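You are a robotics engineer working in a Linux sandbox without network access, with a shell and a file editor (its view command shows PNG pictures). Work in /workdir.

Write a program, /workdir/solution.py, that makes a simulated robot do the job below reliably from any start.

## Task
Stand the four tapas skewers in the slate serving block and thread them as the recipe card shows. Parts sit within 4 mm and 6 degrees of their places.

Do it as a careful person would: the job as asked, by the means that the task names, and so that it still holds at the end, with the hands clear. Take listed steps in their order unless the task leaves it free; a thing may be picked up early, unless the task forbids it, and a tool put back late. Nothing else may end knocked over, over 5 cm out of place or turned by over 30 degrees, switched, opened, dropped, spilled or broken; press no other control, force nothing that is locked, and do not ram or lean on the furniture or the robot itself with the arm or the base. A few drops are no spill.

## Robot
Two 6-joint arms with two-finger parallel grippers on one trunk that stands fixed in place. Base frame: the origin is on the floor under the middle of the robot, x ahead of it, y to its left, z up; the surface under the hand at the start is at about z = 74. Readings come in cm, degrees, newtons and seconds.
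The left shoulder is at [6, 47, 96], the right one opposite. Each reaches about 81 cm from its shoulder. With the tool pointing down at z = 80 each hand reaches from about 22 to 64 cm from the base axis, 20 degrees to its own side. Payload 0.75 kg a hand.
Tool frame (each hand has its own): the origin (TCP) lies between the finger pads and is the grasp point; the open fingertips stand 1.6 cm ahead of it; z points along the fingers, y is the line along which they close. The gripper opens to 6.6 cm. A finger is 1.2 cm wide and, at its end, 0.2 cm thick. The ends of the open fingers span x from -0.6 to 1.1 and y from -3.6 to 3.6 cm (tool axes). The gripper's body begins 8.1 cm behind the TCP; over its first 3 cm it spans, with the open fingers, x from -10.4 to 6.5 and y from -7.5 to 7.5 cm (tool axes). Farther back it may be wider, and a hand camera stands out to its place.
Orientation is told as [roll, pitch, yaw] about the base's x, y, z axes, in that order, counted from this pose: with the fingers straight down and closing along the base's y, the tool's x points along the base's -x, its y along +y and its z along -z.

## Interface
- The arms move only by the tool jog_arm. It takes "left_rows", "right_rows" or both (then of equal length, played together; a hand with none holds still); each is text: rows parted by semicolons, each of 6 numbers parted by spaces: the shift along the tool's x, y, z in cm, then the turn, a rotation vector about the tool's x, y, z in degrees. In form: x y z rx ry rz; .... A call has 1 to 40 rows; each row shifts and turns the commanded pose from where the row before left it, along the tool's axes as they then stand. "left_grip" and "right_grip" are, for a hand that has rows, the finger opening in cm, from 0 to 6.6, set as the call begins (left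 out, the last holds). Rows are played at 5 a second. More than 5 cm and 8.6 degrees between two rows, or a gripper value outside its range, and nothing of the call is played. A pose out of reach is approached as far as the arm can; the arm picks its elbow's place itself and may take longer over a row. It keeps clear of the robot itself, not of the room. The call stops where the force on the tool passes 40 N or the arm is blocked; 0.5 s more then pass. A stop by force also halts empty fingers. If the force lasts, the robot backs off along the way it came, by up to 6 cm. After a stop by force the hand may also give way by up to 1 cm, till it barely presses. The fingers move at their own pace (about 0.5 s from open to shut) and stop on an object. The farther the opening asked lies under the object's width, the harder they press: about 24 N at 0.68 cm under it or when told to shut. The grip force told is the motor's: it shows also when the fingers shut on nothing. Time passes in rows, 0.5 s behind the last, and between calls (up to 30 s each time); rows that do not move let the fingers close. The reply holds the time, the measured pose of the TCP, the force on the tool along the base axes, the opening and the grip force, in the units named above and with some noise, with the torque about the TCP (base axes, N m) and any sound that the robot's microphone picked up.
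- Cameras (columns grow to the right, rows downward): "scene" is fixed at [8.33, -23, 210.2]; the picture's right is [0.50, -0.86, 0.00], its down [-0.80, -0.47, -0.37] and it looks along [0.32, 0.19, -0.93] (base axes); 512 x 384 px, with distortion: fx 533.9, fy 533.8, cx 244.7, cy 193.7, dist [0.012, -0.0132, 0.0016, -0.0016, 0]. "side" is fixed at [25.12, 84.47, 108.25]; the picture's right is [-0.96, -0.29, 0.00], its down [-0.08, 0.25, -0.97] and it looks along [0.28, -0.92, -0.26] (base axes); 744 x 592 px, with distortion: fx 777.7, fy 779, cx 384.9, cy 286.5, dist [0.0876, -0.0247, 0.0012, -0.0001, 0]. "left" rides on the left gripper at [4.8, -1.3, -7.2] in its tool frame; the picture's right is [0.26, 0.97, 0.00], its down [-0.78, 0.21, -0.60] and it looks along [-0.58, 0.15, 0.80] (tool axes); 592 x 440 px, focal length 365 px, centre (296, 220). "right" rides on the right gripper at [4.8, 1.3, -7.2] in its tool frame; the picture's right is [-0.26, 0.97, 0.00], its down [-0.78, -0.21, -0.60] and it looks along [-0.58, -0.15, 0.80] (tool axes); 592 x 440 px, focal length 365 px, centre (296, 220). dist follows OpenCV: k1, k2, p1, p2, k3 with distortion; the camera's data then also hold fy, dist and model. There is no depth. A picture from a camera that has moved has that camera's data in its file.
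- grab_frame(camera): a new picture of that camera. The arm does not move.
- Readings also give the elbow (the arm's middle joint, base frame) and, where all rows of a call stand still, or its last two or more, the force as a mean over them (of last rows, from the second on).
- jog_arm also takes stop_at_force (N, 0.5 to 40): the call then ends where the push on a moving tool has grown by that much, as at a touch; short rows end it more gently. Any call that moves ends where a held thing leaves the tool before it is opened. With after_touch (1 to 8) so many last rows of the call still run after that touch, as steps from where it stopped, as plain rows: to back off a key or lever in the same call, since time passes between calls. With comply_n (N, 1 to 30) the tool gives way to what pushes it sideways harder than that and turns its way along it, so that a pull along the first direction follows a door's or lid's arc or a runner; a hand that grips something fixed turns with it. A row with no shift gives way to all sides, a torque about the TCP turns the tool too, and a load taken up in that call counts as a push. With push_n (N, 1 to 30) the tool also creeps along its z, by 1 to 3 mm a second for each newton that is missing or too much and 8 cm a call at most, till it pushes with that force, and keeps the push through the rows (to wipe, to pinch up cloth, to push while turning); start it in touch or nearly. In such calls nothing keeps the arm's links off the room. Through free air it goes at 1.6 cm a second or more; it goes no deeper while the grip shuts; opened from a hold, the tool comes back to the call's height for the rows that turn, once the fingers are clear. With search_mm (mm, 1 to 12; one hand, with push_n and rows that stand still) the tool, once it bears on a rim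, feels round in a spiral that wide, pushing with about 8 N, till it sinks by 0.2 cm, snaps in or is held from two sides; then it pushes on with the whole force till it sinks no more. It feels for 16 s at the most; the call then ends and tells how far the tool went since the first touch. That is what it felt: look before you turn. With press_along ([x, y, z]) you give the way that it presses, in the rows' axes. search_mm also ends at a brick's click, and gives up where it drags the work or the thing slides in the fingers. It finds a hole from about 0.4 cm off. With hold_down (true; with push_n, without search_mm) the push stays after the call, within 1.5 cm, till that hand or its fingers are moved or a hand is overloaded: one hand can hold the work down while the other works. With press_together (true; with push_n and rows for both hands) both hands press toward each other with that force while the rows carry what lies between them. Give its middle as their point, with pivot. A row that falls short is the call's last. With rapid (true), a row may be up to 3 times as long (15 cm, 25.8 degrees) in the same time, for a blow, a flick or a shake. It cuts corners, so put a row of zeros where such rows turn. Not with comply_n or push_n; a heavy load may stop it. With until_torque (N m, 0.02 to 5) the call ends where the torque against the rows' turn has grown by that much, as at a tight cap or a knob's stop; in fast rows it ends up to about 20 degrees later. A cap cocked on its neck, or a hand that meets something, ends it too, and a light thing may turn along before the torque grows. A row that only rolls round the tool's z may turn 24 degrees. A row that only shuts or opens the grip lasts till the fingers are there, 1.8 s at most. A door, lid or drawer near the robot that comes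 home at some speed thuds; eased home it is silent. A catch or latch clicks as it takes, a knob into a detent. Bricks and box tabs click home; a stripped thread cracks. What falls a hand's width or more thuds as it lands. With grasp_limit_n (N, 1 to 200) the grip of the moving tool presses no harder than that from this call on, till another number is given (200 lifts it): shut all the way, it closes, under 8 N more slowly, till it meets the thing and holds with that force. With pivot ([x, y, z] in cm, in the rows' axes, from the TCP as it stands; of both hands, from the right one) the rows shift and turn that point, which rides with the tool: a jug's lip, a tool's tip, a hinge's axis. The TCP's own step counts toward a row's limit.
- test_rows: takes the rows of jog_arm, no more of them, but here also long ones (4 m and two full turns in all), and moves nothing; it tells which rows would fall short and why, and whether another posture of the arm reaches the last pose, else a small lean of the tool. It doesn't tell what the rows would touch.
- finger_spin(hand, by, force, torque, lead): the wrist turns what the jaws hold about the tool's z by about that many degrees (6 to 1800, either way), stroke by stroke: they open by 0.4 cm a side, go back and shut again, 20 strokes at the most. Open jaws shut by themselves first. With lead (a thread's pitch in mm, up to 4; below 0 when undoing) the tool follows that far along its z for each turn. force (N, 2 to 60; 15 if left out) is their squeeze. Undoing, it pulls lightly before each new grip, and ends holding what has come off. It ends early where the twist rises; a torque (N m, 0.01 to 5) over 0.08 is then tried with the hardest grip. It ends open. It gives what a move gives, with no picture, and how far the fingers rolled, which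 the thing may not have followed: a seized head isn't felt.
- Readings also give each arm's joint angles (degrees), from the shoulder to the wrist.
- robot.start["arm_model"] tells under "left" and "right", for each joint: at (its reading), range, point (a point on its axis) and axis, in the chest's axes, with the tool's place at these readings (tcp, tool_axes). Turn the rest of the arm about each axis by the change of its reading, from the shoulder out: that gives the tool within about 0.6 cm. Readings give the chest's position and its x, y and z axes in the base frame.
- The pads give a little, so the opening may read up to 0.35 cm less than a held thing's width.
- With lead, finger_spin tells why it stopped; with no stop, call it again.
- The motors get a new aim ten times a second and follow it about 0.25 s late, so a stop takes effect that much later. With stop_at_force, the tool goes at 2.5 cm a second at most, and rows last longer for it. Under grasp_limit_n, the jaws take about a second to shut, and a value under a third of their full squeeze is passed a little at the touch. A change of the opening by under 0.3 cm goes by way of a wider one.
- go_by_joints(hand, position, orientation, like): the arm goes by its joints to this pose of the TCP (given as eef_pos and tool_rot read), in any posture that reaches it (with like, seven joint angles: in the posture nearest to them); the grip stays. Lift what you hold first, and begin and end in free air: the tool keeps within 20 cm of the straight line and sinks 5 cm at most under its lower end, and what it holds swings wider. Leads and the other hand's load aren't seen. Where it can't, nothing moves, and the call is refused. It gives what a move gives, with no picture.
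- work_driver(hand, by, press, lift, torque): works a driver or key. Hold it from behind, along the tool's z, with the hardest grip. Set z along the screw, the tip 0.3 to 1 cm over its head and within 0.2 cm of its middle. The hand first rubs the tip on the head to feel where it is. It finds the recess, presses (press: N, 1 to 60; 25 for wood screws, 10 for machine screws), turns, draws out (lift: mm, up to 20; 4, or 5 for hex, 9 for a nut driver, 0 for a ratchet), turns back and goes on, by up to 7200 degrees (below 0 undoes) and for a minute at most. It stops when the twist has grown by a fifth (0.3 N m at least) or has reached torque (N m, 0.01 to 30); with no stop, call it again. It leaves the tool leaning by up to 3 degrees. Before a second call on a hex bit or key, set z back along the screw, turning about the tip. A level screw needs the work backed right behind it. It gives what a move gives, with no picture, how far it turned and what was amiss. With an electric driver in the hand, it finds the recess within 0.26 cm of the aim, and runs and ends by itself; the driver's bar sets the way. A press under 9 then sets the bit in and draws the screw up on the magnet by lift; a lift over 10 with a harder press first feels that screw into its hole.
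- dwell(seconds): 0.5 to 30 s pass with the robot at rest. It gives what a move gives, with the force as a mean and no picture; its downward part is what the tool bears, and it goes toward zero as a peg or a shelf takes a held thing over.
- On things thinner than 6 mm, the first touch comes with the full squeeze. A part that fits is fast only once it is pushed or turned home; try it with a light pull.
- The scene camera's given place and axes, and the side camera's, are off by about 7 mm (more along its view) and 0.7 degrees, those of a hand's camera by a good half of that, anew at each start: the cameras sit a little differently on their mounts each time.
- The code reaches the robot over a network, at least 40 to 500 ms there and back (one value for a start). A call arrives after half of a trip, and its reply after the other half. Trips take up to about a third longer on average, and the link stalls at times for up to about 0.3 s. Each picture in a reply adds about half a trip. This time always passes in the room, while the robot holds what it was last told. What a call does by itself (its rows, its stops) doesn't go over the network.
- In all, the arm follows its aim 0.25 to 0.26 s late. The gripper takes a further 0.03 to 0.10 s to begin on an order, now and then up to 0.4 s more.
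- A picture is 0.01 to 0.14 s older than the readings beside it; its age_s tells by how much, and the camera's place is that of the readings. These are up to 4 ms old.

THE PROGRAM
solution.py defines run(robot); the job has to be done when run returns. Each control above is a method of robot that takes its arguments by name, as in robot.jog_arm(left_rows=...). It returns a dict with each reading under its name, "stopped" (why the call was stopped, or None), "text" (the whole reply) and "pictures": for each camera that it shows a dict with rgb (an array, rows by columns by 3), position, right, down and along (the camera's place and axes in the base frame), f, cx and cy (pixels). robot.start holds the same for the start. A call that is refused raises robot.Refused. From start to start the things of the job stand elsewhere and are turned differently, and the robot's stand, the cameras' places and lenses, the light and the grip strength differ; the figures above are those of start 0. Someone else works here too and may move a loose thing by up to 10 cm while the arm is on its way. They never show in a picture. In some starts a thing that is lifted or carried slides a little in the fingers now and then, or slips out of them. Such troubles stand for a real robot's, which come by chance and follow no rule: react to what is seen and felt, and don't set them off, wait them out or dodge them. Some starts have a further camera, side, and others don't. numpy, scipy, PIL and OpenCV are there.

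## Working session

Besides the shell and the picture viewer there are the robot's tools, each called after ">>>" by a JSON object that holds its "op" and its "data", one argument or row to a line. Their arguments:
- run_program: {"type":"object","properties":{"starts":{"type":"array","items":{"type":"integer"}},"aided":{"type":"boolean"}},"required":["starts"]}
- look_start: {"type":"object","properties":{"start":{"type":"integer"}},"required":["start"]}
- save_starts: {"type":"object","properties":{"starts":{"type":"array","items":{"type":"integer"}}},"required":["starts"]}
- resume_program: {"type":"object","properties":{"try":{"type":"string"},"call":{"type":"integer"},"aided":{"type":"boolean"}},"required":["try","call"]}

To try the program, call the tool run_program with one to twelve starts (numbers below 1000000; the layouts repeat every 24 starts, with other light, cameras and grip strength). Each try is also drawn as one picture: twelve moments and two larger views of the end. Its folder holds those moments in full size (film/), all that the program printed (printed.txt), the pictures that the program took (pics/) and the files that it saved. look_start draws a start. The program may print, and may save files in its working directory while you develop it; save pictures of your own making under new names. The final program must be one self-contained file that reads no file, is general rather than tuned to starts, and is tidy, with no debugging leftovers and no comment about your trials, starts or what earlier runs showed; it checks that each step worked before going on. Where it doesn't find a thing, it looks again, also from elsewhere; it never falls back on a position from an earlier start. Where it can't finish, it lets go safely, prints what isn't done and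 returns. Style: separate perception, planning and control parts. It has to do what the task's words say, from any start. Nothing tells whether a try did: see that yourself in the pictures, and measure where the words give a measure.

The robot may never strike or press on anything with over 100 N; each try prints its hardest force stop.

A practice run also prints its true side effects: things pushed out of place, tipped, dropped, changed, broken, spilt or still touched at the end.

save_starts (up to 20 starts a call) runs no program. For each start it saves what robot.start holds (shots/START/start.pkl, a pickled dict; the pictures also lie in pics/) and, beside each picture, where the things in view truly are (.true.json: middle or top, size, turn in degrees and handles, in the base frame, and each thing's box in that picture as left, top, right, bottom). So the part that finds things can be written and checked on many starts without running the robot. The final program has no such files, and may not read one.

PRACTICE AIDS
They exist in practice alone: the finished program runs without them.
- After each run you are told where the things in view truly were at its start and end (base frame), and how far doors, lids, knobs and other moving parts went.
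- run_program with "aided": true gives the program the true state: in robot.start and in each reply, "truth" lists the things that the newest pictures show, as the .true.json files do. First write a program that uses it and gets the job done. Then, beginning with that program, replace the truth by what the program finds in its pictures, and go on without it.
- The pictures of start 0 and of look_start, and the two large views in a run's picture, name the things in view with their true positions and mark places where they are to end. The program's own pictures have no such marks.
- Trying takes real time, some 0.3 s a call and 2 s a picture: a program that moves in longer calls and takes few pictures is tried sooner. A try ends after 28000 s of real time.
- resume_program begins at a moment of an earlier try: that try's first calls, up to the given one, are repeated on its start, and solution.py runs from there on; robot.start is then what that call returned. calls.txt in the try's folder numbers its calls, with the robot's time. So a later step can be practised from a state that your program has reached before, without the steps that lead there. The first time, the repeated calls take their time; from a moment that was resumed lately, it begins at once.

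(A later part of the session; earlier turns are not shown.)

View /workdir/view/sheet_023.png

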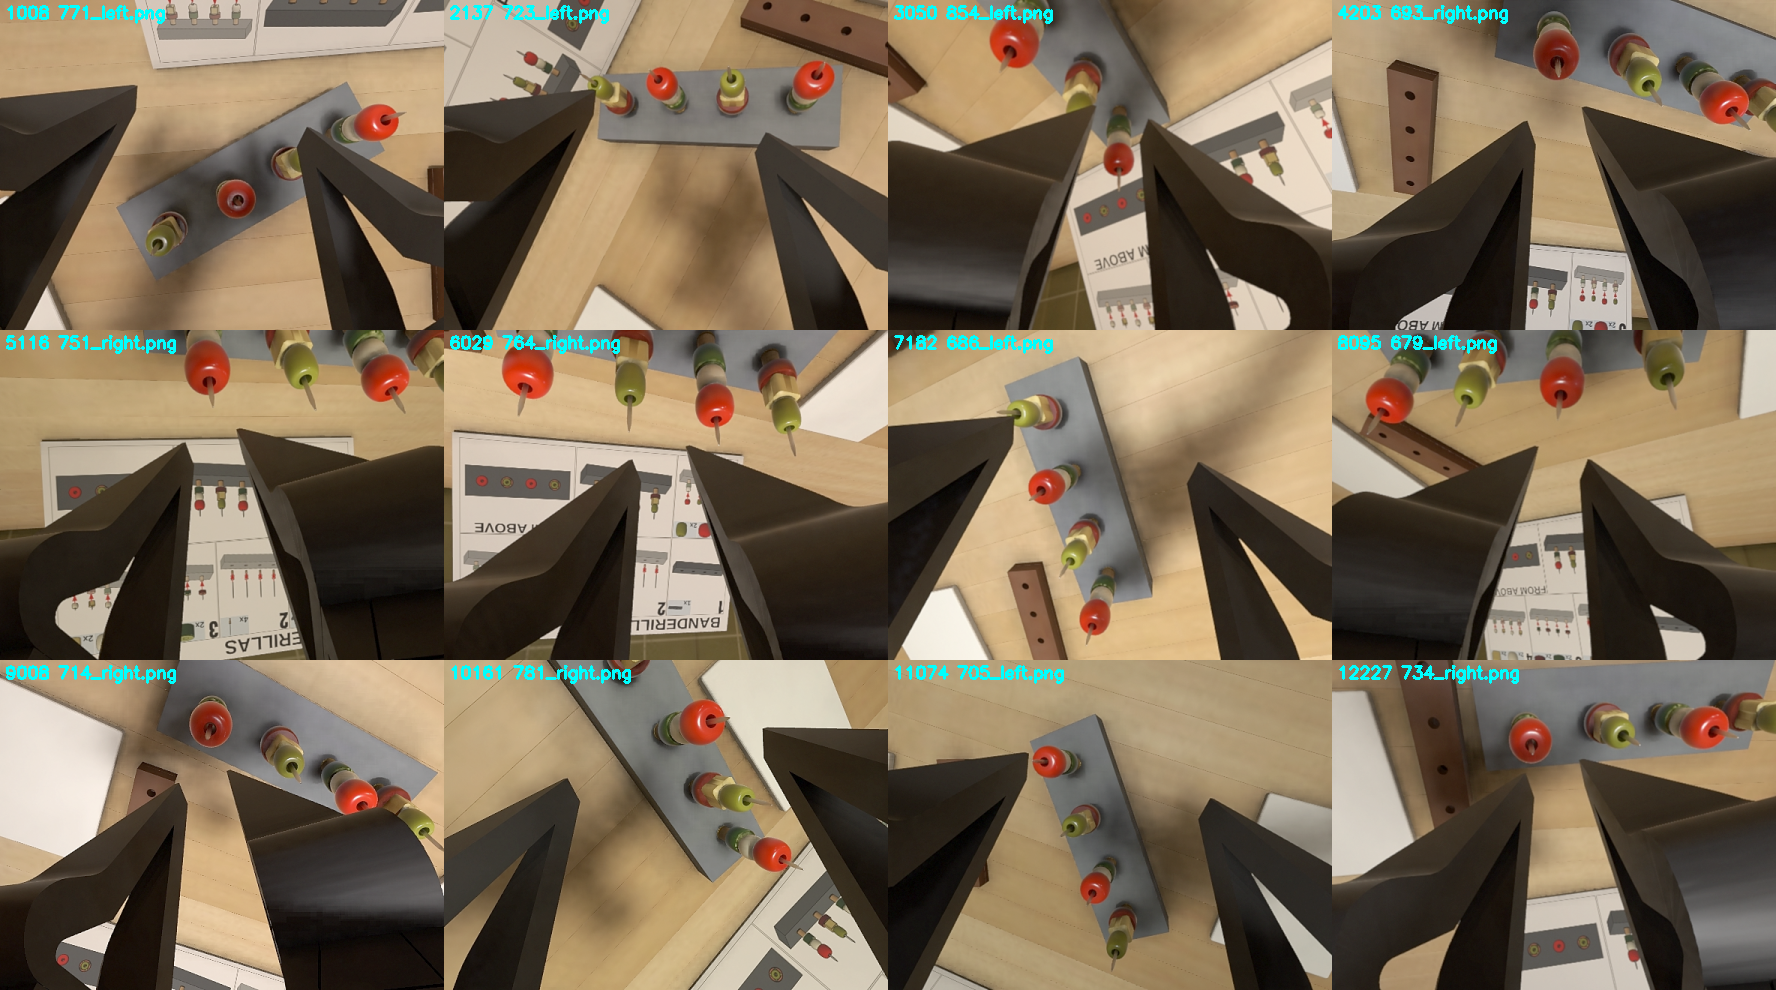

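>>> {"op": "run_program", "data": {
  "starts": [14412,16813,19214,21615,24016,26417,28818,31219,33620,36021,38422,40823]
}}

```text
start 14412: the program ran to its end; ended at 1597 s after 726 calls; force stops 0; side effects: none; picture: runs/024_start14412/film.png
truly, at the start (base frame, cm): slate serving block middle [55.3, 0.3, 75.7], turned -133.0 degrees; tapas skewer middle [46.2, -17.1, 80.9], turned -91.0 degrees; chorizo slice middle [24.1, 23.4, 74.6], turned 49.0 degrees; manchego cube middle [38.1, 12.7, 75.0], turned 111.0 degrees; green olive middle [65.8, 33.9, 75.2], turned 89.0 degrees; tapas skewer middle [50.4, -17.1, 80.9], turned -91.0 degrees; gherkin chunk middle [39.9, -37.0, 74.9], turned -67.0 degrees; pearl onion middle [64.2, -21.6, 74.9], turned -19.0 degrees; cherry tomato middle [36.2, -9.8, 75.2], turned 137.0 degrees; tapas skewer middle [54.6, -17.2, 80.9], turned -91.0 degrees; chorizo slice middle [59.6, 17.0, 74.6], turned 27.0 degrees; manchego cube middle [59.4, 35.4, 76.2], turned 21.0 degrees; green olive middle [64.5, 39.8, 75.2], turned -172.0 degrees; tapas skewer middle [58.8, -17.3, 80.9], turned -91.0 degrees; gherkin chunk middle [46.0, -28.2, 76.1], turned -90.0 degrees; pearl onion middle [67.5, -32.8, 74.9], turned 67.0 degrees
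truly, at the end (base frame, cm): slate serving block middle [55.3, 0.3, 75.7], turned -133.0 degrees; tapas skewer middle [49.2, -6.4, 81.5], turned -134.0 degrees; chorizo slice middle [61.3, 6.8, 80.0], turned -103.0 degrees; manchego cube middle [61.3, 6.8, 81.7], turned -132.0 degrees; green olive middle [61.5, 6.9, 83.9], turned 36.0 degrees; tapas skewer middle [53.2, -2.0, 81.5], turned -143.0 degrees; gherkin chunk middle [57.2, 2.4, 80.3], turned 102.0 degrees; pearl onion middle [49.2, -6.5, 82.1], turned -22.0 degrees; cherry tomato middle [57.4, 2.3, 84.3], turned 141.0 degrees; tapas skewer middle [57.4, 2.4, 81.5], turned -124.0 degrees; chorizo slice middle [53.2, -2.1, 80.0], turned -4.0 degrees; manchego cube middle [53.2, -2.0, 81.7], turned -43.0 degrees; green olive middle [53.3, -2.0, 83.9], turned 111.0 degrees; tapas skewer middle [61.4, 6.8, 81.5], turned 179.0 degrees; gherkin chunk middle [49.2, -6.4, 80.3], turned -67.0 degrees; pearl onion middle [57.5, 2.5, 82.1], turned 62.0 degrees
The skewer did not go straight into place; trying again.
The tomato did not go straight into place; trying again.
Hole 1: done.
Hole 2: done.
Hole 3: done.
Hole 4: done.

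start 16813: the program ran to its end; ended at 1322 s after 743 calls; force stops 0; side effects: none; picture: runs/024_start16813/film.png
truly, at the start (base frame, cm): slate serving block middle [50.1, 0.8, 75.7], turned -101.0 degrees; tapas skewer middle [40.0, -16.9, 80.9], turned -96.0 degrees; chorizo slice middle [50.3, 28.7, 75.4], turned -62.0 degrees; manchego cube middle [40.3, 12.0, 75.0], turned 123.0 degrees; green olive middle [65.7, 25.5, 75.2], turned -119.0 degrees; tapas skewer middle [44.2, -17.3, 80.9], turned -96.0 degrees; gherkin chunk middle [65.8, -13.4, 74.9], turned 77.0 degrees; pearl onion middle [59.6, 2.6, 74.9], turned -111.0 degrees; cherry tomato middle [40.4, -25.1, 75.2], turned -178.0 degrees; tapas skewer middle [48.4, -17.7, 80.9], turned -96.0 degrees; chorizo slice middle [42.3, 27.6, 75.8], turned -122.0 degrees; manchego cube middle [45.1, 34.7, 75.0], turned -38.0 degrees; green olive middle [65.7, 17.9, 75.2], turned -150.0 degrees; tapas skewer middle [52.6, -18.1, 80.9], turned -96.0 degrees; gherkin chunk middle [40.0, -0.6, 74.9], turned -32.0 degrees; pearl onion middle [57.0, -43.6, 75.1], turned 34.0 degrees
truly, at the end (base frame, cm): slate serving block middle [50.1, 0.8, 75.7], turned -101.0 degrees; tapas skewer middle [51.9, 9.6, 81.5], turned -129.0 degrees; chorizo slice middle [49.7, -2.2, 80.0], turned -63.0 degrees; manchego cube middle [51.8, 9.6, 81.7], turned 169.0 degrees; green olive middle [51.8, 9.6, 83.9], turned -141.0 degrees; tapas skewer middle [48.4, -8.1, 81.5], turned 154.0 degrees; gherkin chunk middle [48.3, -8.2, 80.3], turned 37.0 degrees; pearl onion middle [50.8, 3.8, 82.1], turned 178.0 degrees; cherry tomato middle [48.4, -8.2, 84.3], turned -114.0 degrees; tapas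 skewer middle [50.7, 3.7, 81.5], turned -106.0 degrees; chorizo slice middle [51.8, 9.6, 80.0], turned -71.0 degrees; manchego cube middle [49.7, -2.1, 81.7], turned 79.0 degrees; green olive middle [49.7, -2.1, 83.9], turned -160.0 degrees; tapas skewer middle [49.6, -2.1, 81.5], turned -89.0 degrees; gherkin chunk middle [50.8, 3.8, 80.3], turned 32.0 degrees; pearl onion middle [48.4, -8.1, 82.1], turned 58.0 degrees
The skewer did not go straight into place; trying again.
Setback: the tomato is not where it was.
Hole 1: done.
Hole 2: done.
Hole 3: done.
Hole 4: done.

start 19214: the program ran to its end; ended at 1495 s after 696 calls; force stops 0; side effects: none; picture: runs/024_start19214/film.png
truly, at the start (base frame, cm): slate serving block middle [36.3, -18.2, 75.7], turned 90.0 degrees; tapas skewer middle [46.8, -32.5, 80.9], turned -68.0 degrees; chorizo slice middle [49.4, 8.3, 75.4], turned -177.0 degrees; manchego cube middle [67.1, -13.3, 75.0], turned 82.0 degrees; green olive middle [64.1, 16.7, 75.2], turned 126.0 degrees; tapas skewer middle [50.7, -30.9, 80.9], turned -68.0 degrees; gherkin chunk middle [61.9, -21.5, 74.9], turned -22.0 degrees; pearl onion middle [40.9, -55.7, 74.9], turned -8.0 degrees; cherry tomato middle [66.5, -27.9, 75.2], turned -54.0 degrees; tapas skewer middle [54.6, -29.4, 80.9], turned -68.0 degrees; chorizo slice middle [42.0, 4.8, 74.6], turned 68.0 degrees; manchego cube middle [58.9, 2.9, 76.2], turned -84.0 degrees; green olive middle [47.4, 20.6, 75.2], turned -65.0 degrees; tapas skewer middle [58.5, -27.8, 80.9], turned -68.0 degrees; gherkin chunk middle [54.3, -52.8, 76.1], turned -111.0 degrees; pearl onion middle [67.7, -32.9, 74.9], turned 124.0 degrees
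truly, at the end (base frame, cm): slate serving block middle [36.3, -18.2, 75.7], turned 90.0 degrees; tapas skewer middle [36.3, -9.2, 81.5], turned -139.0 degrees; chorizo slice middle [36.2, -9.1, 80.0], turned -21.0 degrees; manchego cube middle [36.4, -21.3, 81.7], turned -89.0 degrees; green olive middle [36.3, -9.2, 83.9], turned 98.0 degrees; tapas skewer middle [36.3, -15.3, 81.5], turned 168.0 degrees; gherkin chunk middle [36.4, -15.3, 80.3], turned 0.0 degrees; pearl onion middle [36.3, -15.2, 82.1], turned 111.0 degrees; cherry tomato middle [36.4, -15.4, 84.3], turned -5.0 degrees; tapas skewer middle [36.3, -21.2, 81.5], turned 48.0 degrees; chorizo slice middle [36.3, -21.3, 80.0], turned 8.0 degrees; manchego cube middle [36.2, -9.2, 81.7], turned -89.0 degrees; green olive middle [36.3, -21.2, 83.9], turned -16.0 degrees; tapas skewer middle [36.3, -27.2, 81.5], turned 43.0 degrees; gherkin chunk middle [36.3, -27.3, 80.3], turned -70.0 degrees; pearl onion middle [36.3, -27.3, 82.1], turned -125.0 degrees
Setback: the onion has moved.
The olive did not go straight into place; trying again.
The olive did not go straight into place; trying again.
Hole 1: done.
Hole 2: done.
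Hole 3: done.
Hole 4: done.

start 21615: the program ran to its end; ended at 2086 s after 935 calls; force stops 0; side effects: none; picture: runs/024_start21615/film.png
truly, at the start (base frame, cm): slate serving block middle [59.1, 7.8, 75.7], turned -44.0 degrees; tapas skewer middle [53.7, -11.3, 80.9], turned -84.0 degrees; chorizo slice middle [38.7, 11.7, 74.6], turned -142.0 degrees; manchego cube middle [48.9, 46.9, 75.0], turned -5.0 degrees; green olive middle [62.7, 23.6, 75.2], turned 116.0 degrees; tapas skewer middle [57.8, -10.8, 80.9], turned -84.0 degrees; gherkin chunk middle [62.0, -36.9, 74.9], turned -58.0 degrees; pearl onion middle [64.2, -30.1, 74.9], turned 36.0 degrees; cherry tomato middle [36.6, -10.0, 75.2], turned -44.0 degrees; tapas skewer middle [62.0, -10.4, 80.9], turned -84.0 degrees; chorizo slice middle [35.0, 25.0, 74.6], turned 3.0 degrees; manchego cube middle [56.7, 45.5, 75.0], turned -30.0 degrees; green olive middle [36.4, 33.0, 75.2], turned 82.0 degrees; tapas skewer middle [66.2, -9.9, 80.9], turned -84.0 degrees; gherkin chunk middle [37.7, -33.4, 74.9], turned -46.0 degrees; pearl onion middle [43.3, -24.9, 76.1], turned 48.0 degrees
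truly, at the end (base frame, cm): slate serving block middle [59.1, 7.8, 75.7], turned -44.0 degrees; tapas skewer middle [65.6, 1.5, 81.5], turned 124.0 degrees; chorizo slice middle [61.2, 5.7, 80.0], turned 117.0 degrees; manchego cube middle [52.6, 14.1, 81.7], turned -44.0 degrees; green olive middle [61.2, 5.6, 83.9], turned 124.0 degrees; tapas skewer middle [61.2, 5.7, 81.5], turned -179.0 degrees; gherkin chunk middle [56.9, 9.9, 80.3], turned 148.0 degrees; pearl onion middle [57.0, 9.8, 82.1], turned 166.0 degrees; cherry tomato middle [65.5, 1.6, 84.3], turned 57.0 degrees; tapas skewer middle [57.0, 9.9, 81.5], turned -128.0 degrees; chorizo slice middle [52.7, 14.1, 80.0], turned 10.0 degrees; manchego cube middle [61.1, 5.7, 81.7], turned -134.0 degrees; green olive middle [52.7, 14.1, 83.9], turned 29.0 degrees; tapas skewer middle [52.7, 14.1, 81.5], turned -87.0 degrees; gherkin chunk middle [65.6, 1.5, 80.3], turned 112.0 degrees; pearl onion middle [65.6, 1.5, 82.1], turned 12.0 degrees
The skewer did not go straight into place; trying again.
The skewer did not go straight into place; trying again.
The gherkin did not go straight into place; trying again.
The gherkin did not go straight into place; trying again.
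The gherkin did not go straight into place; trying again.
The gherkin did not go straight into place; trying again.
Setback: the manchego is not where it was.
Hole 1: done.
Hole 2: done.
Hole 3: done.
Hole 4: done.

start 24016: the program ran to its end; ended at 1482 s after 668 calls; force stops 0; side effects: none; picture: runs/024_start24016/film.png
truly, at the start (base frame, cm): slate serving block middle [51.2, -19.1, 75.7], turned -87.0 degrees; tapas skewer middle [44.2, -36.1, 80.9], turned -94.0 degrees; chorizo slice middle [27.9, 10.6, 74.6], turned 91.0 degrees; manchego cube middle [52.8, 20.6, 75.0], turned 67.0 degrees; green olive middle [42.4, -4.6, 75.2], turned 140.0 degrees; tapas skewer middle [48.4, -36.4, 80.9], turned -94.0 degrees; gherkin chunk middle [66.1, -21.8, 74.9], turned 100.0 degrees; pearl onion middle [66.9, -28.1, 74.9], turned -27.0 degrees; cherry tomato middle [55.6, -62.1, 75.2], turned 66.0 degrees; tapas skewer middle [52.6, -36.7, 80.9], turned -94.0 degrees; chorizo slice middle [66.4, -10.4, 74.6], turned -107.0 degrees; manchego cube middle [62.0, -0.7, 75.0], turned 126.0 degrees; green olive middle [48.3, -4.5, 75.0], turned -166.0 degrees; tapas skewer middle [56.8, -36.9, 80.9], turned -94.0 degrees; gherkin chunk middle [32.6, -56.3, 74.9], turned -126.0 degrees; pearl onion middle [37.1, -26.2, 74.9], turned -31.0 degrees
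truly, at the end (base frame, cm): slate serving block middle [51.2, -19.1, 75.7], turned -87.0 degrees; tapas skewer middle [51.3, -22.1, 81.5], turned 132.0 degrees; chorizo slice middle [51.3, -22.0, 80.0], turned 23.0 degrees; manchego cube middle [50.8, -10.1, 81.7], turned -87.0 degrees; green olive middle [51.2, -22.0, 83.9], turned 159.0 degrees; tapas skewer middle [51.6, -28.1, 81.5], turned -157.0 degrees; gherkin chunk middle [51.1, -16.0, 80.3], turned 101.0 degrees; pearl onion middle [51.1, -16.1, 82.1], turned -36.0 degrees; cherry tomato middle [51.2, -16.2, 84.3], turned 125.0 degrees; tapas skewer middle [51.1, -16.1, 81.5], turned -126.0 degrees; chorizo slice middle [50.7, -10.2, 80.0], turned -157.0 degrees; manchego cube middle [51.3, -22.0, 81.7], turned 3.0 degrees; green olive middle [50.6, -10.2, 83.9], turned 124.0 degrees; tapas skewer middle [50.7, -10.2, 81.5], turned -133.0 degrees; gherkin chunk middle [51.6, -28.1, 80.3], turned 178.0 degrees; pearl onion middle [51.6, -28.0, 82.1], turned -97.0 degrees
Hole 1: done.
Hole 2: done.
Hole 3: done.
Hole 4: done.

start 26417: the program ran to its end; ended at 1247 s after 671 calls; force stops 0; side effects: none; picture: runs/024_start26417/film.png
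truly, at the start (base frame, cm): slate serving block middle [37.7, 2.0, 75.7], turned 160.0 degrees; tapas skewer middle [46.3, -14.3, 80.9], turned -104.0 degrees; chorizo slice middle [37.6, 18.8, 74.6], turned -137.0 degrees; manchego cube middle [37.0, 13.1, 75.0], turned 32.0 degrees; green olive middle [45.4, 18.6, 75.2], turned 100.0 degrees; tapas skewer middle [50.3, -15.3, 80.9], turned -104.0 degrees; gherkin chunk middle [64.1, -11.9, 74.9], turned -74.0 degrees; pearl onion middle [59.4, -40.4, 74.9], turned -46.0 degrees; cherry tomato middle [64.3, -18.1, 75.2], turned -15.0 degrees; tapas skewer middle [54.4, -16.3, 80.9], turned -104.0 degrees; chorizo slice middle [56.1, 15.6, 74.6], turned -147.0 degrees; manchego cube middle [59.5, 10.5, 75.0], turned -172.0 degrees; green olive middle [60.4, 40.3, 75.2], turned -164.0 degrees; tapas skewer middle [58.5, -17.3, 80.9], turned -104.0 degrees; gherkin chunk middle [38.1, -11.7, 74.9], turned -58.0 degrees; pearl onion middle [60.0, -6.6, 74.9], turned -130.0 degrees
truly, at the end (base frame, cm): slate serving block middle [37.7, 2.0, 75.7], turned 160.0 degrees; tapas skewer middle [46.1, -1.1, 81.5], turned -116.0 degrees; chorizo slice middle [29.1, 5.2, 80.0], turned 104.0 degrees; manchego cube middle [29.2, 5.1, 81.7], turned -20.0 degrees; green olive middle [40.6, 1.0, 83.9], turned 111.0 degrees; tapas skewer middle [34.9, 3.1, 81.5], turned -61.0 degrees; gherkin chunk middle [46.0, -1.1, 80.3], turned -58.0 degrees; pearl onion middle [34.9, 3.2, 82.1], turned -25.0 degrees; cherry tomato middle [46.1, -1.2, 84.3], turned 24.0 degrees; tapas skewer middle [29.2, 5.1, 81.5], turned -64.0 degrees; chorizo slice middle [40.5, 1.1, 80.0], turned -155.0 degrees; manchego cube middle [40.4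, 1.0, 81.7], turned 160.0 degrees; green olive middle [29.2, 5.1, 83.9], turned 177.0 degrees; tapas skewer middle [40.5, 1.0, 81.5], turned -149.0 degrees; gherkin chunk middle [34.8, 3.1, 80.3], turned -61.0 degrees; pearl onion middle [46.0, -1.0, 82.1], turned -109.0 degrees
Setback: the tomato is not where it was.
Hole 1: done.
Hole 2: done.
Hole 3: done.
Hole 4: done.

start 28818: the program ran to its end; ended at 1405 s after 647 calls; force stops 0; side effects: none; picture: runs/024_start28818/film.png
truly, at the start (base frame, cm): slate serving block middle [40.0, -14.8, 75.7], turned 169.0 degrees; tapas skewer middle [46.6, -26.4, 80.9], turned -89.0 degrees; chorizo slice middle [72.3, 19.4, 74.6], turned -44.0 degrees; manchego cube middle [38.6, 10.3, 75.0], turned 163.0 degrees; green olive middle [46.1, 6.1, 75.2], turned -143.0 degrees; tapas skewer middle [50.8, -26.4, 80.9], turned -89.0 degrees; gherkin chunk middle [40.1, -25.3, 74.9], turned 7.0 degrees; pearl onion middle [51.6, -2.9, 74.9], turned 46.0 degrees; cherry tomato middle [65.6, -46.3, 75.2], turned 121.0 degrees; tapas skewer middle [55.0, -26.3, 80.9], turned -89.0 degrees; chorizo slice middle [65.3, 8.3, 74.6], turned -151.0 degrees; manchego cube middle [40.1, 25.5, 75.0], turned -50.0 degrees; green olive middle [56.2, 31.4, 75.2], turned 13.0 degrees; tapas skewer middle [59.2, -26.3, 80.9], turned -89.0 degrees; gherkin chunk middle [64.2, -36.8, 74.9], turned 161.0 degrees; pearl onion middle [60.3, -15.1, 74.9], turned 93.0 degrees
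truly, at the end (base frame, cm): slate serving block middle [39.9, -14.8, 75.7], turned 169.0 degrees; tapas skewer middle [48.8, -16.5, 81.5], turned -111.0 degrees; chorizo slice middle [42.9, -15.2, 80.0], turned -83.0 degrees; manchego cube middle [42.9, -15.4, 81.7], turned 168.0 degrees; green olive middle [42.9, -15.3, 83.9], turned 173.0 degrees; tapas skewer middle [37.0, -14.2, 81.5], turned -129.0 degrees; gherkin chunk middle [48.7, -16.6, 80.3], turned 8.0 degrees; pearl onion middle [48.7, -16.6, 82.1], turned 14.0 degrees; cherry tomato middle [37.0, -14.2, 84.3], turned 158.0 degrees; tapas skewer middle [31.1, -13.0, 81.5], turned -104.0 degrees; chorizo slice middle [31.0, -13.0, 80.0], turned 158.0 degrees; manchego cube middle [31.0, -13.0, 81.7], turned 169.0 degrees; green olive middle [31.1, -13.1, 83.9], turned -85.0 degrees; tapas skewer middle [42.9, -15.3, 81.5], turned 98.0 degrees; gherkin chunk middle [36.9, -14.2, 80.3], turned -171.0 degrees; pearl onion middle [37.0, -14.3, 82.1], turned 126.0 degrees
Hole 1: done.
Hole 2: done.
Hole 3: done.
Hole 4: done.

start 31219: the program ran to its end; ended at 5108 s after 1812 calls; force stops 0; side effects: none; picture: runs/024_start31219/film.png
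truly, at the start (base frame, cm): slate serving block middle [52.0, 3.0, 75.7], turned -90.0 degrees; tapas skewer middle [38.9, -16.2, 80.9], turned -92.0 degrees; chorizo slice middle [68.2, 35.3, 74.6], turned -46.0 degrees; manchego cube middle [44.8, 11.7, 75.0], turned -40.0 degrees; green olive middle [41.7, 34.8, 75.0], turned 109.0 degrees; tapas skewer middle [43.1, -16.3, 80.9], turned -92.0 degrees; gherkin chunk middle [40.6, -1.2, 74.9], turned -163.0 degrees; pearl onion middle [59.3, 2.5, 74.9], turned -14.0 degrees; cherry tomato middle [43.3, -9.0, 75.2], turned 142.0 degrees; tapas skewer middle [47.3, -16.5, 80.9], turned -92.0 degrees; chorizo slice middle [54.2, 40.4, 74.6], turned 41.0 degrees; manchego cube middle [58.2, 26.2, 76.2], turned -55.0 degrees; green olive middle [40.5, 5.5, 75.2], turned 7.0 degrees; tapas skewer middle [51.5, -16.6, 80.9], turned -92.0 degrees; gherkin chunk middle [57.5, -30.3, 76.1], turned 138.0 degrees; pearl onion middle [44.7, -40.0, 74.9], turned -63.0 degrees
truly, at the end (base frame, cm): slate serving block middle [51.7, 2.9, 75.7], turned -92.0 degrees; tapas skewer middle [51.8, 5.9, 81.5], turned 3.0 degrees; chorizo slice middle [68.2, 35.3, 74.6], turned -46.0 degrees; manchego cube middle [44.8, 11.7, 75.0], turned -40.0 degrees; green olive middle [41.7, 34.8, 75.0], turned 109.0 degrees; tapas skewer middle [51.7, -0.1, 81.5], turned -127.0 degrees; gherkin chunk middle [40.6, -1.2, 74.9], turned -163.0 degrees; pearl onion middle [25.7, -0.3, 74.9], turned -168.0 degrees; cherry tomato middle [43.3, -9.0, 75.2], turned 142.0 degrees; tapas skewer middle [98.6, -57.6, 74.3], turned 178.0 degrees; chorizo slice middle [54.2, 40.4, 74.6], turned 41.0 degrees; manchego cube middle [58.2, 26.2,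 76.2], turned -55.0 degrees; green olive middle [40.5, 5.5, 75.2], turned 7.0 degrees; tapas skewer middle [51.5, -6.1, 81.5], turned 121.0 degrees; gherkin chunk middle [57.5, -30.3, 76.1], turned 138.0 degrees; pearl onion middle [44.7, -40.0, 74.9], turned -63.0 degrees
Setback: the right arm found no free way.
Setback: the right arm found no free way.
Setback: the right arm found no free way.
Setback: the right arm was stopped: stopped in row 10 (right hand): the held thing left the tool; the commanded pose is now the measured one.
Setback: the right arm found no free way.
Setback: the right arm found no free way.
Setback: the right arm was stopped: stopped in row 5 (right hand): the held thing left the tool; the commanded pose is now the measured one.
Setback: the right arm found no free way.
Setback: the right arm found no free way.
Setback: the skewer is not where it was.
Setback: the fingers did not get hold of the skewer.
Hole 1: NOT DONE, it lacks the skewer, it lacks the chorizo, it lacks the manchego, it lacks the olive.
Hole 2: NOT DONE, it lacks the gherkin, it lacks the onion, it lacks the tomato.
Hole 3: NOT DONE, it lacks the chorizo, it lacks the manchego, it lacks the olive.
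Hole 4: NOT DONE, it lacks the gherkin, it lacks the onion, it lacks the tomato.

start 33620: the program ran to its end; ended at 1029 s after 482 calls; force stops 0; side effects: none; picture: runs/024_start33620/film.png
truly, at the start (base frame, cm): slate serving block middle [47.5, 0.4, 75.7], turned 13.0 degrees; tapas skewer middle [36.5, -24.5, 80.9], turned -94.0 degrees; chorizo slice middle [46.3, 21.0, 75.8], turned -165.0 degrees; manchego cube middle [40.8, 11.9, 75.0], turned -163.0 degrees; green olive middle [65.4, -9.3, 75.2], turned 34.0 degrees; tapas skewer middle [40.7, -24.8, 80.9], turned -94.0 degrees; gherkin chunk middle [63.4, -30.4, 74.9], turned 143.0 degrees; pearl onion middle [39.6, -35.6, 74.9], turned 175.0 degrees; cherry tomato middle [48.8, -34.0, 76.4], turned 11.0 degrees; tapas skewer middle [44.9, -25.1, 80.9], turned -94.0 degrees; chorizo slice middle [65.1, 10.5, 74.6], turned 38.0 degrees; manchego cube middle [55.6, 31.3, 75.0], turned 38.0 degrees; green olive middle [63.8, 19.1, 76.4], turned -101.0 degrees; tapas skewer middle [49.1, -25.4, 80.9], turned -94.0 degrees; gherkin chunk middle [40.6, -10.3, 74.9], turned 151.0 degrees; pearl onion middle [55.6, -19.5, 74.9], turned -116.0 degrees
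truly, at the end (base frame, cm): slate serving block middle [47.5, 0.4, 75.7], turned 13.0 degrees; tapas skewer middle [50.4, 1.1, 81.5], turned -13.0 degrees; chorizo slice middle [56.4, 2.4, 80.0], turned 57.0 degrees; manchego cube middle [40.8, 11.9, 75.0], turned -163.0 degrees; green olive middle [65.4, -9.3, 75.2], turned 34.0 degrees; tapas skewer middle [56.3, 2.4, 81.5], turned 30.0 degrees; gherkin chunk middle [50.4, 1.0, 80.3], turned -124.0 degrees; pearl onion middle [39.6, -35.6, 74.9], turned 175.0 degrees; cherry tomato middle [48.8, -34.0, 76.4], turned 11.0 degrees; tapas skewer middle [38.8, -1.8, 81.5], turned -37.0 degrees; chorizo slice middle [63.6, 2.4, 74.6], turned 38.0 degrees; manchego cube middle [55.6, 31.3, 75.0], turned 38.0 degrees; green olive middle [63.5, 19.2, 76.4], turned -101.0 degrees; tapas skewer middle [44.6, -0.4, 81.5], turned -147.0 degrees; gherkin chunk middle [38.8, -1.8, 80.3], turned 143.0 degrees; pearl onion middle [55.6, -19.5, 74.9], turned -116.0 degrees
Setback: the chorizo has moved.
Hole 1: NOT DONE, it lacks the manchego, it lacks the olive.
Hole 2: NOT DONE, it lacks the onion, it lacks the tomato.
Hole 3: NOT DONE, it lacks the chorizo, it lacks the manchego, it lacks the olive.
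Hole 4: NOT DONE, it lacks the onion, it lacks the tomato.

start 36021: the program ran to its end; ended at 1343 s after 643 calls; force stops 0; side effects: none; picture: runs/024_start36021/film.png
truly, at the start (base frame, cm): slate serving block middle [35.8, 0.4, 75.7], turned -17.0 degrees; tapas skewer middle [45.2, -20.9, 80.9], turned -92.0 degrees; chorizo slice middle [57.6, 5.4, 74.6], turned 88.0 degrees; manchego cube middle [39.3, 22.9, 76.2], turned 9.0 degrees; green olive middle [44.9, 36.1, 75.2], turned -98.0 degrees; tapas skewer middle [49.4, -21.1, 80.9], turned -92.0 degrees; gherkin chunk middle [38.5, -17.9, 74.9], turned 162.0 degrees; pearl onion middle [42.7, -44.1, 74.9], turned -69.0 degrees; cherry tomato middle [60.8, -13.6, 75.2], turned -88.0 degrees; tapas skewer middle [53.6, -21.2, 80.9], turned -92.0 degrees; chorizo slice middle [57.8, 29.8, 75.5], turned -9.0 degrees; manchego cube middle [49.8, 27.4, 76.2], turned 143.0 degrees; green olive middle [53.6, 24.3, 76.4], turned 85.0 degrees; tapas skewer middle [57.8, -21.4, 80.9], turned -92.0 degrees; gherkin chunk middle [62.3, -44.8, 74.9], turned -170.0 degrees; pearl onion middle [59.0, -25.6, 74.9], turned -77.0 degrees
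truly, at the end (base frame, cm): slate serving block middle [35.8, 0.4, 75.7], turned -17.0 degrees; tapas skewer middle [32.9, 1.3, 81.5], turned -34.0 degrees; chorizo slice middle [38.7, -0.4, 80.0], turned 29.0 degrees; manchego cube middle [27.3, 3.0, 81.7], turned -16.0 degrees; green olive middle [27.2, 2.8, 83.9], turned 165.0 degrees; tapas skewer middle [27.2, 3.0, 81.5], turned -71.0 degrees; gherkin chunk middle [32.9, 1.3, 80.3], turned -164.0 degrees; pearl onion middle [32.9, 1.3, 82.1], turned -58.0 degrees; cherry tomato middle [44.4, -2.1, 84.3], turned -63.0 degrees; tapas skewer middle [38.7, -0.4, 81.5], turned -137.0 degrees; chorizo slice middle [27.2, 3.0, 80.0], turned -157.0 degrees; manchego cube middle [38.7, -0.3, 81.7], turned 74.0 degrees; green olive middle [38.7, -0.5, 83.9], turned 89.0 degrees; tapas skewer middle [44.4, -2.2, 81.5], turned -153.0 degrees; gherkin chunk middle [44.3, -2.2, 80.3], turned -68.0 degrees; pearl onion middle [44.3, -2.2, 82.1], turned -114.0 degrees
Hole 1: done.
Hole 2: done.
Hole 3: done.
Hole 4: done.

start 38422: the program ran to its end; ended at 1271 s after 698 calls; force stops 0; side effects: none; picture: runs/024_start38422/film.png
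truly, at the start (base frame, cm): slate serving block middle [39.6, 9.5, 75.7], turned -21.0 degrees; tapas skewer middle [48.3, -5.6, 80.9], turned -87.0 degrees; chorizo slice middle [59.7, 9.5, 74.6], turned -134.0 degrees; manchego cube middle [43.4, 20.9, 75.0], turned 53.0 degrees; green olive middle [61.9, 49.2, 75.2], turned -93.0 degrees; tapas skewer middle [52.5, -5.4, 80.9], turned -87.0 degrees; gherkin chunk middle [65.6, 10.5, 74.9], turned -88.0 degrees; pearl onion middle [43.8, -22.0, 76.1], turned 143.0 degrees; cherry tomato middle [48.1, -32.0, 75.2], turned 13.0 degrees; tapas skewer middle [56.7, -5.2, 80.9], turned -87.0 degrees; chorizo slice middle [58.8, 36.9, 75.8], turned -1.0 degrees; manchego cube middle [47.0, 36.1, 75.0], turned 29.0 degrees; green olive middle [36.9, 30.9, 75.2], turned 111.0 degrees; tapas skewer middle [60.9, -4.9, 80.9], turned -87.0 degrees; gherkin chunk middle [40.5, -27.2, 75.2], turned 104.0 degrees; pearl onion middle [36.0, -4.0, 74.9], turned -26.0 degrees
truly, at the end (base frame, cm): slate serving block middle [39.6, 9.5, 75.7], turned -21.0 degrees; tapas skewer middle [31.3, 12.8, 81.5], turned -69.0 degrees; chorizo slice middle [31.2, 12.8, 80.0], turned -55.0 degrees; manchego cube middle [31.3, 12.7, 81.7], turned -21.0 degrees; green olive middle [42.4, 8.3, 83.9], turned -143.0 degrees; tapas skewer middle [42.4, 8.3, 81.5], turned -125.0 degrees; gherkin chunk middle [36.8, 10.6, 80.3], turned 169.0 degrees; pearl onion middle [36.7, 10.7, 82.1], turned 15.0 degrees; cherry tomato middle [36.8, 10.6, 84.3], turned -70.0 degrees; tapas skewer middle [48.0, 6.2, 81.5], turned -133.0 degrees; chorizo slice middle [42.4, 8.3, 80.0], turned -4.0 degrees; manchego cube middle [42.5, 8.4, 81.7],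 turned 67.0 degrees; green olive middle [31.3, 12.9, 83.9], turned 89.0 degrees; tapas skewer middle [36.8, 10.6, 81.5], turned -74.0 degrees; gherkin chunk middle [48.1, 6.2, 80.3], turned 170.0 degrees; pearl onion middle [48.0, 6.2, 82.1], turned -20.0 degrees
The skewer did not go straight into place; trying again.
The skewer did not go straight into place; trying again.
Hole 1: done.
Hole 2: done.
Hole 3: done.
Hole 4: done.

start 40823: the program ran to its end; ended at 1539 s after 683 calls; force stops 0; side effects: none; picture: runs/024_start40823/film.png
truly, at the start (base frame, cm): slate serving block middle [50.7, 5.8, 75.7], turned -86.0 degrees; tapas skewer middle [48.7, -13.7, 80.9], turned -108.0 degrees; chorizo slice middle [37.3, 36.7, 74.6], turned -119.0 degrees; manchego cube middle [66.3, 15.3, 75.0], turned 26.0 degrees; green olive middle [63.3, 32.7, 75.2], turned -174.0 degrees; tapas skewer middle [52.7, -15.0, 80.9], turned -108.0 degrees; gherkin chunk middle [50.2, -34.7, 76.1], turned -143.0 degrees; pearl onion middle [66.5, -16.5, 74.9], turned 105.0 degrees; cherry tomato middle [45.8, -21.3, 75.4], turned 164.0 degrees; tapas skewer middle [56.7, -16.3, 80.9], turned -108.0 degrees; chorizo slice middle [60.5, 14.4, 74.6], turned 122.0 degrees; manchego cube middle [36.2, 4.3, 75.0], turned -128.0 degrees; green olive middle [41.6, 4.4, 75.2], turned 39.0 degrees; tapas skewer middle [60.7, -17.5, 80.9], turned -108.0 degrees; gherkin chunk middle [37.5, -6.4, 74.9], turned 24.0 degrees; pearl onion middle [44.5, -28.4, 76.1], turned -155.0 degrees
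truly, at the end (base frame, cm): slate serving block middle [50.6, 5.8, 75.7], turned -86.0 degrees; tapas skewer middle [50.0, 14.7, 81.5], turned -26.0 degrees; chorizo slice middle [49.9, 14.7, 80.0], turned -128.0 degrees; manchego cube middle [50.9, 2.7, 81.7], turned 91.0 degrees; green olive middle [50.9, 2.7, 83.9], turned 115.0 degrees; tapas skewer middle [50.9, 2.8, 81.5], turned -158.0 degrees; gherkin chunk middle [51.4, -3.2, 80.3], turned -145.0 degrees; pearl onion middle [50.4, 8.8, 82.1], turned 139.0 degrees; cherry tomato middle [51.2, -3.2, 84.3], turned 151.0 degrees; tapas skewer middle [50.4, 8.8, 81.5], turned -121.0 degrees; chorizo slice middle [50.8, 2.8, 80.0], turned -180.0 degrees; manchego cube middle [50.0, 14.8, 81.7], turned -176.0 degrees; green olive middle [50.0, 14.6, 83.9], turned 1.0 degrees; tapas skewer middle [51.3, -3.2, 81.5], turned -114.0 degrees; gherkin chunk middle [50.4, 8.8, 80.3], turned 88.0 degrees; pearl onion middle [51.3, -3.3, 82.1], turned -22.0 degrees
The skewer did not go straight into place; trying again.
Setback: the chorizo has moved.
Hole 1: done.
Hole 2: done.
Hole 3: done.
Hole 4: done.
```

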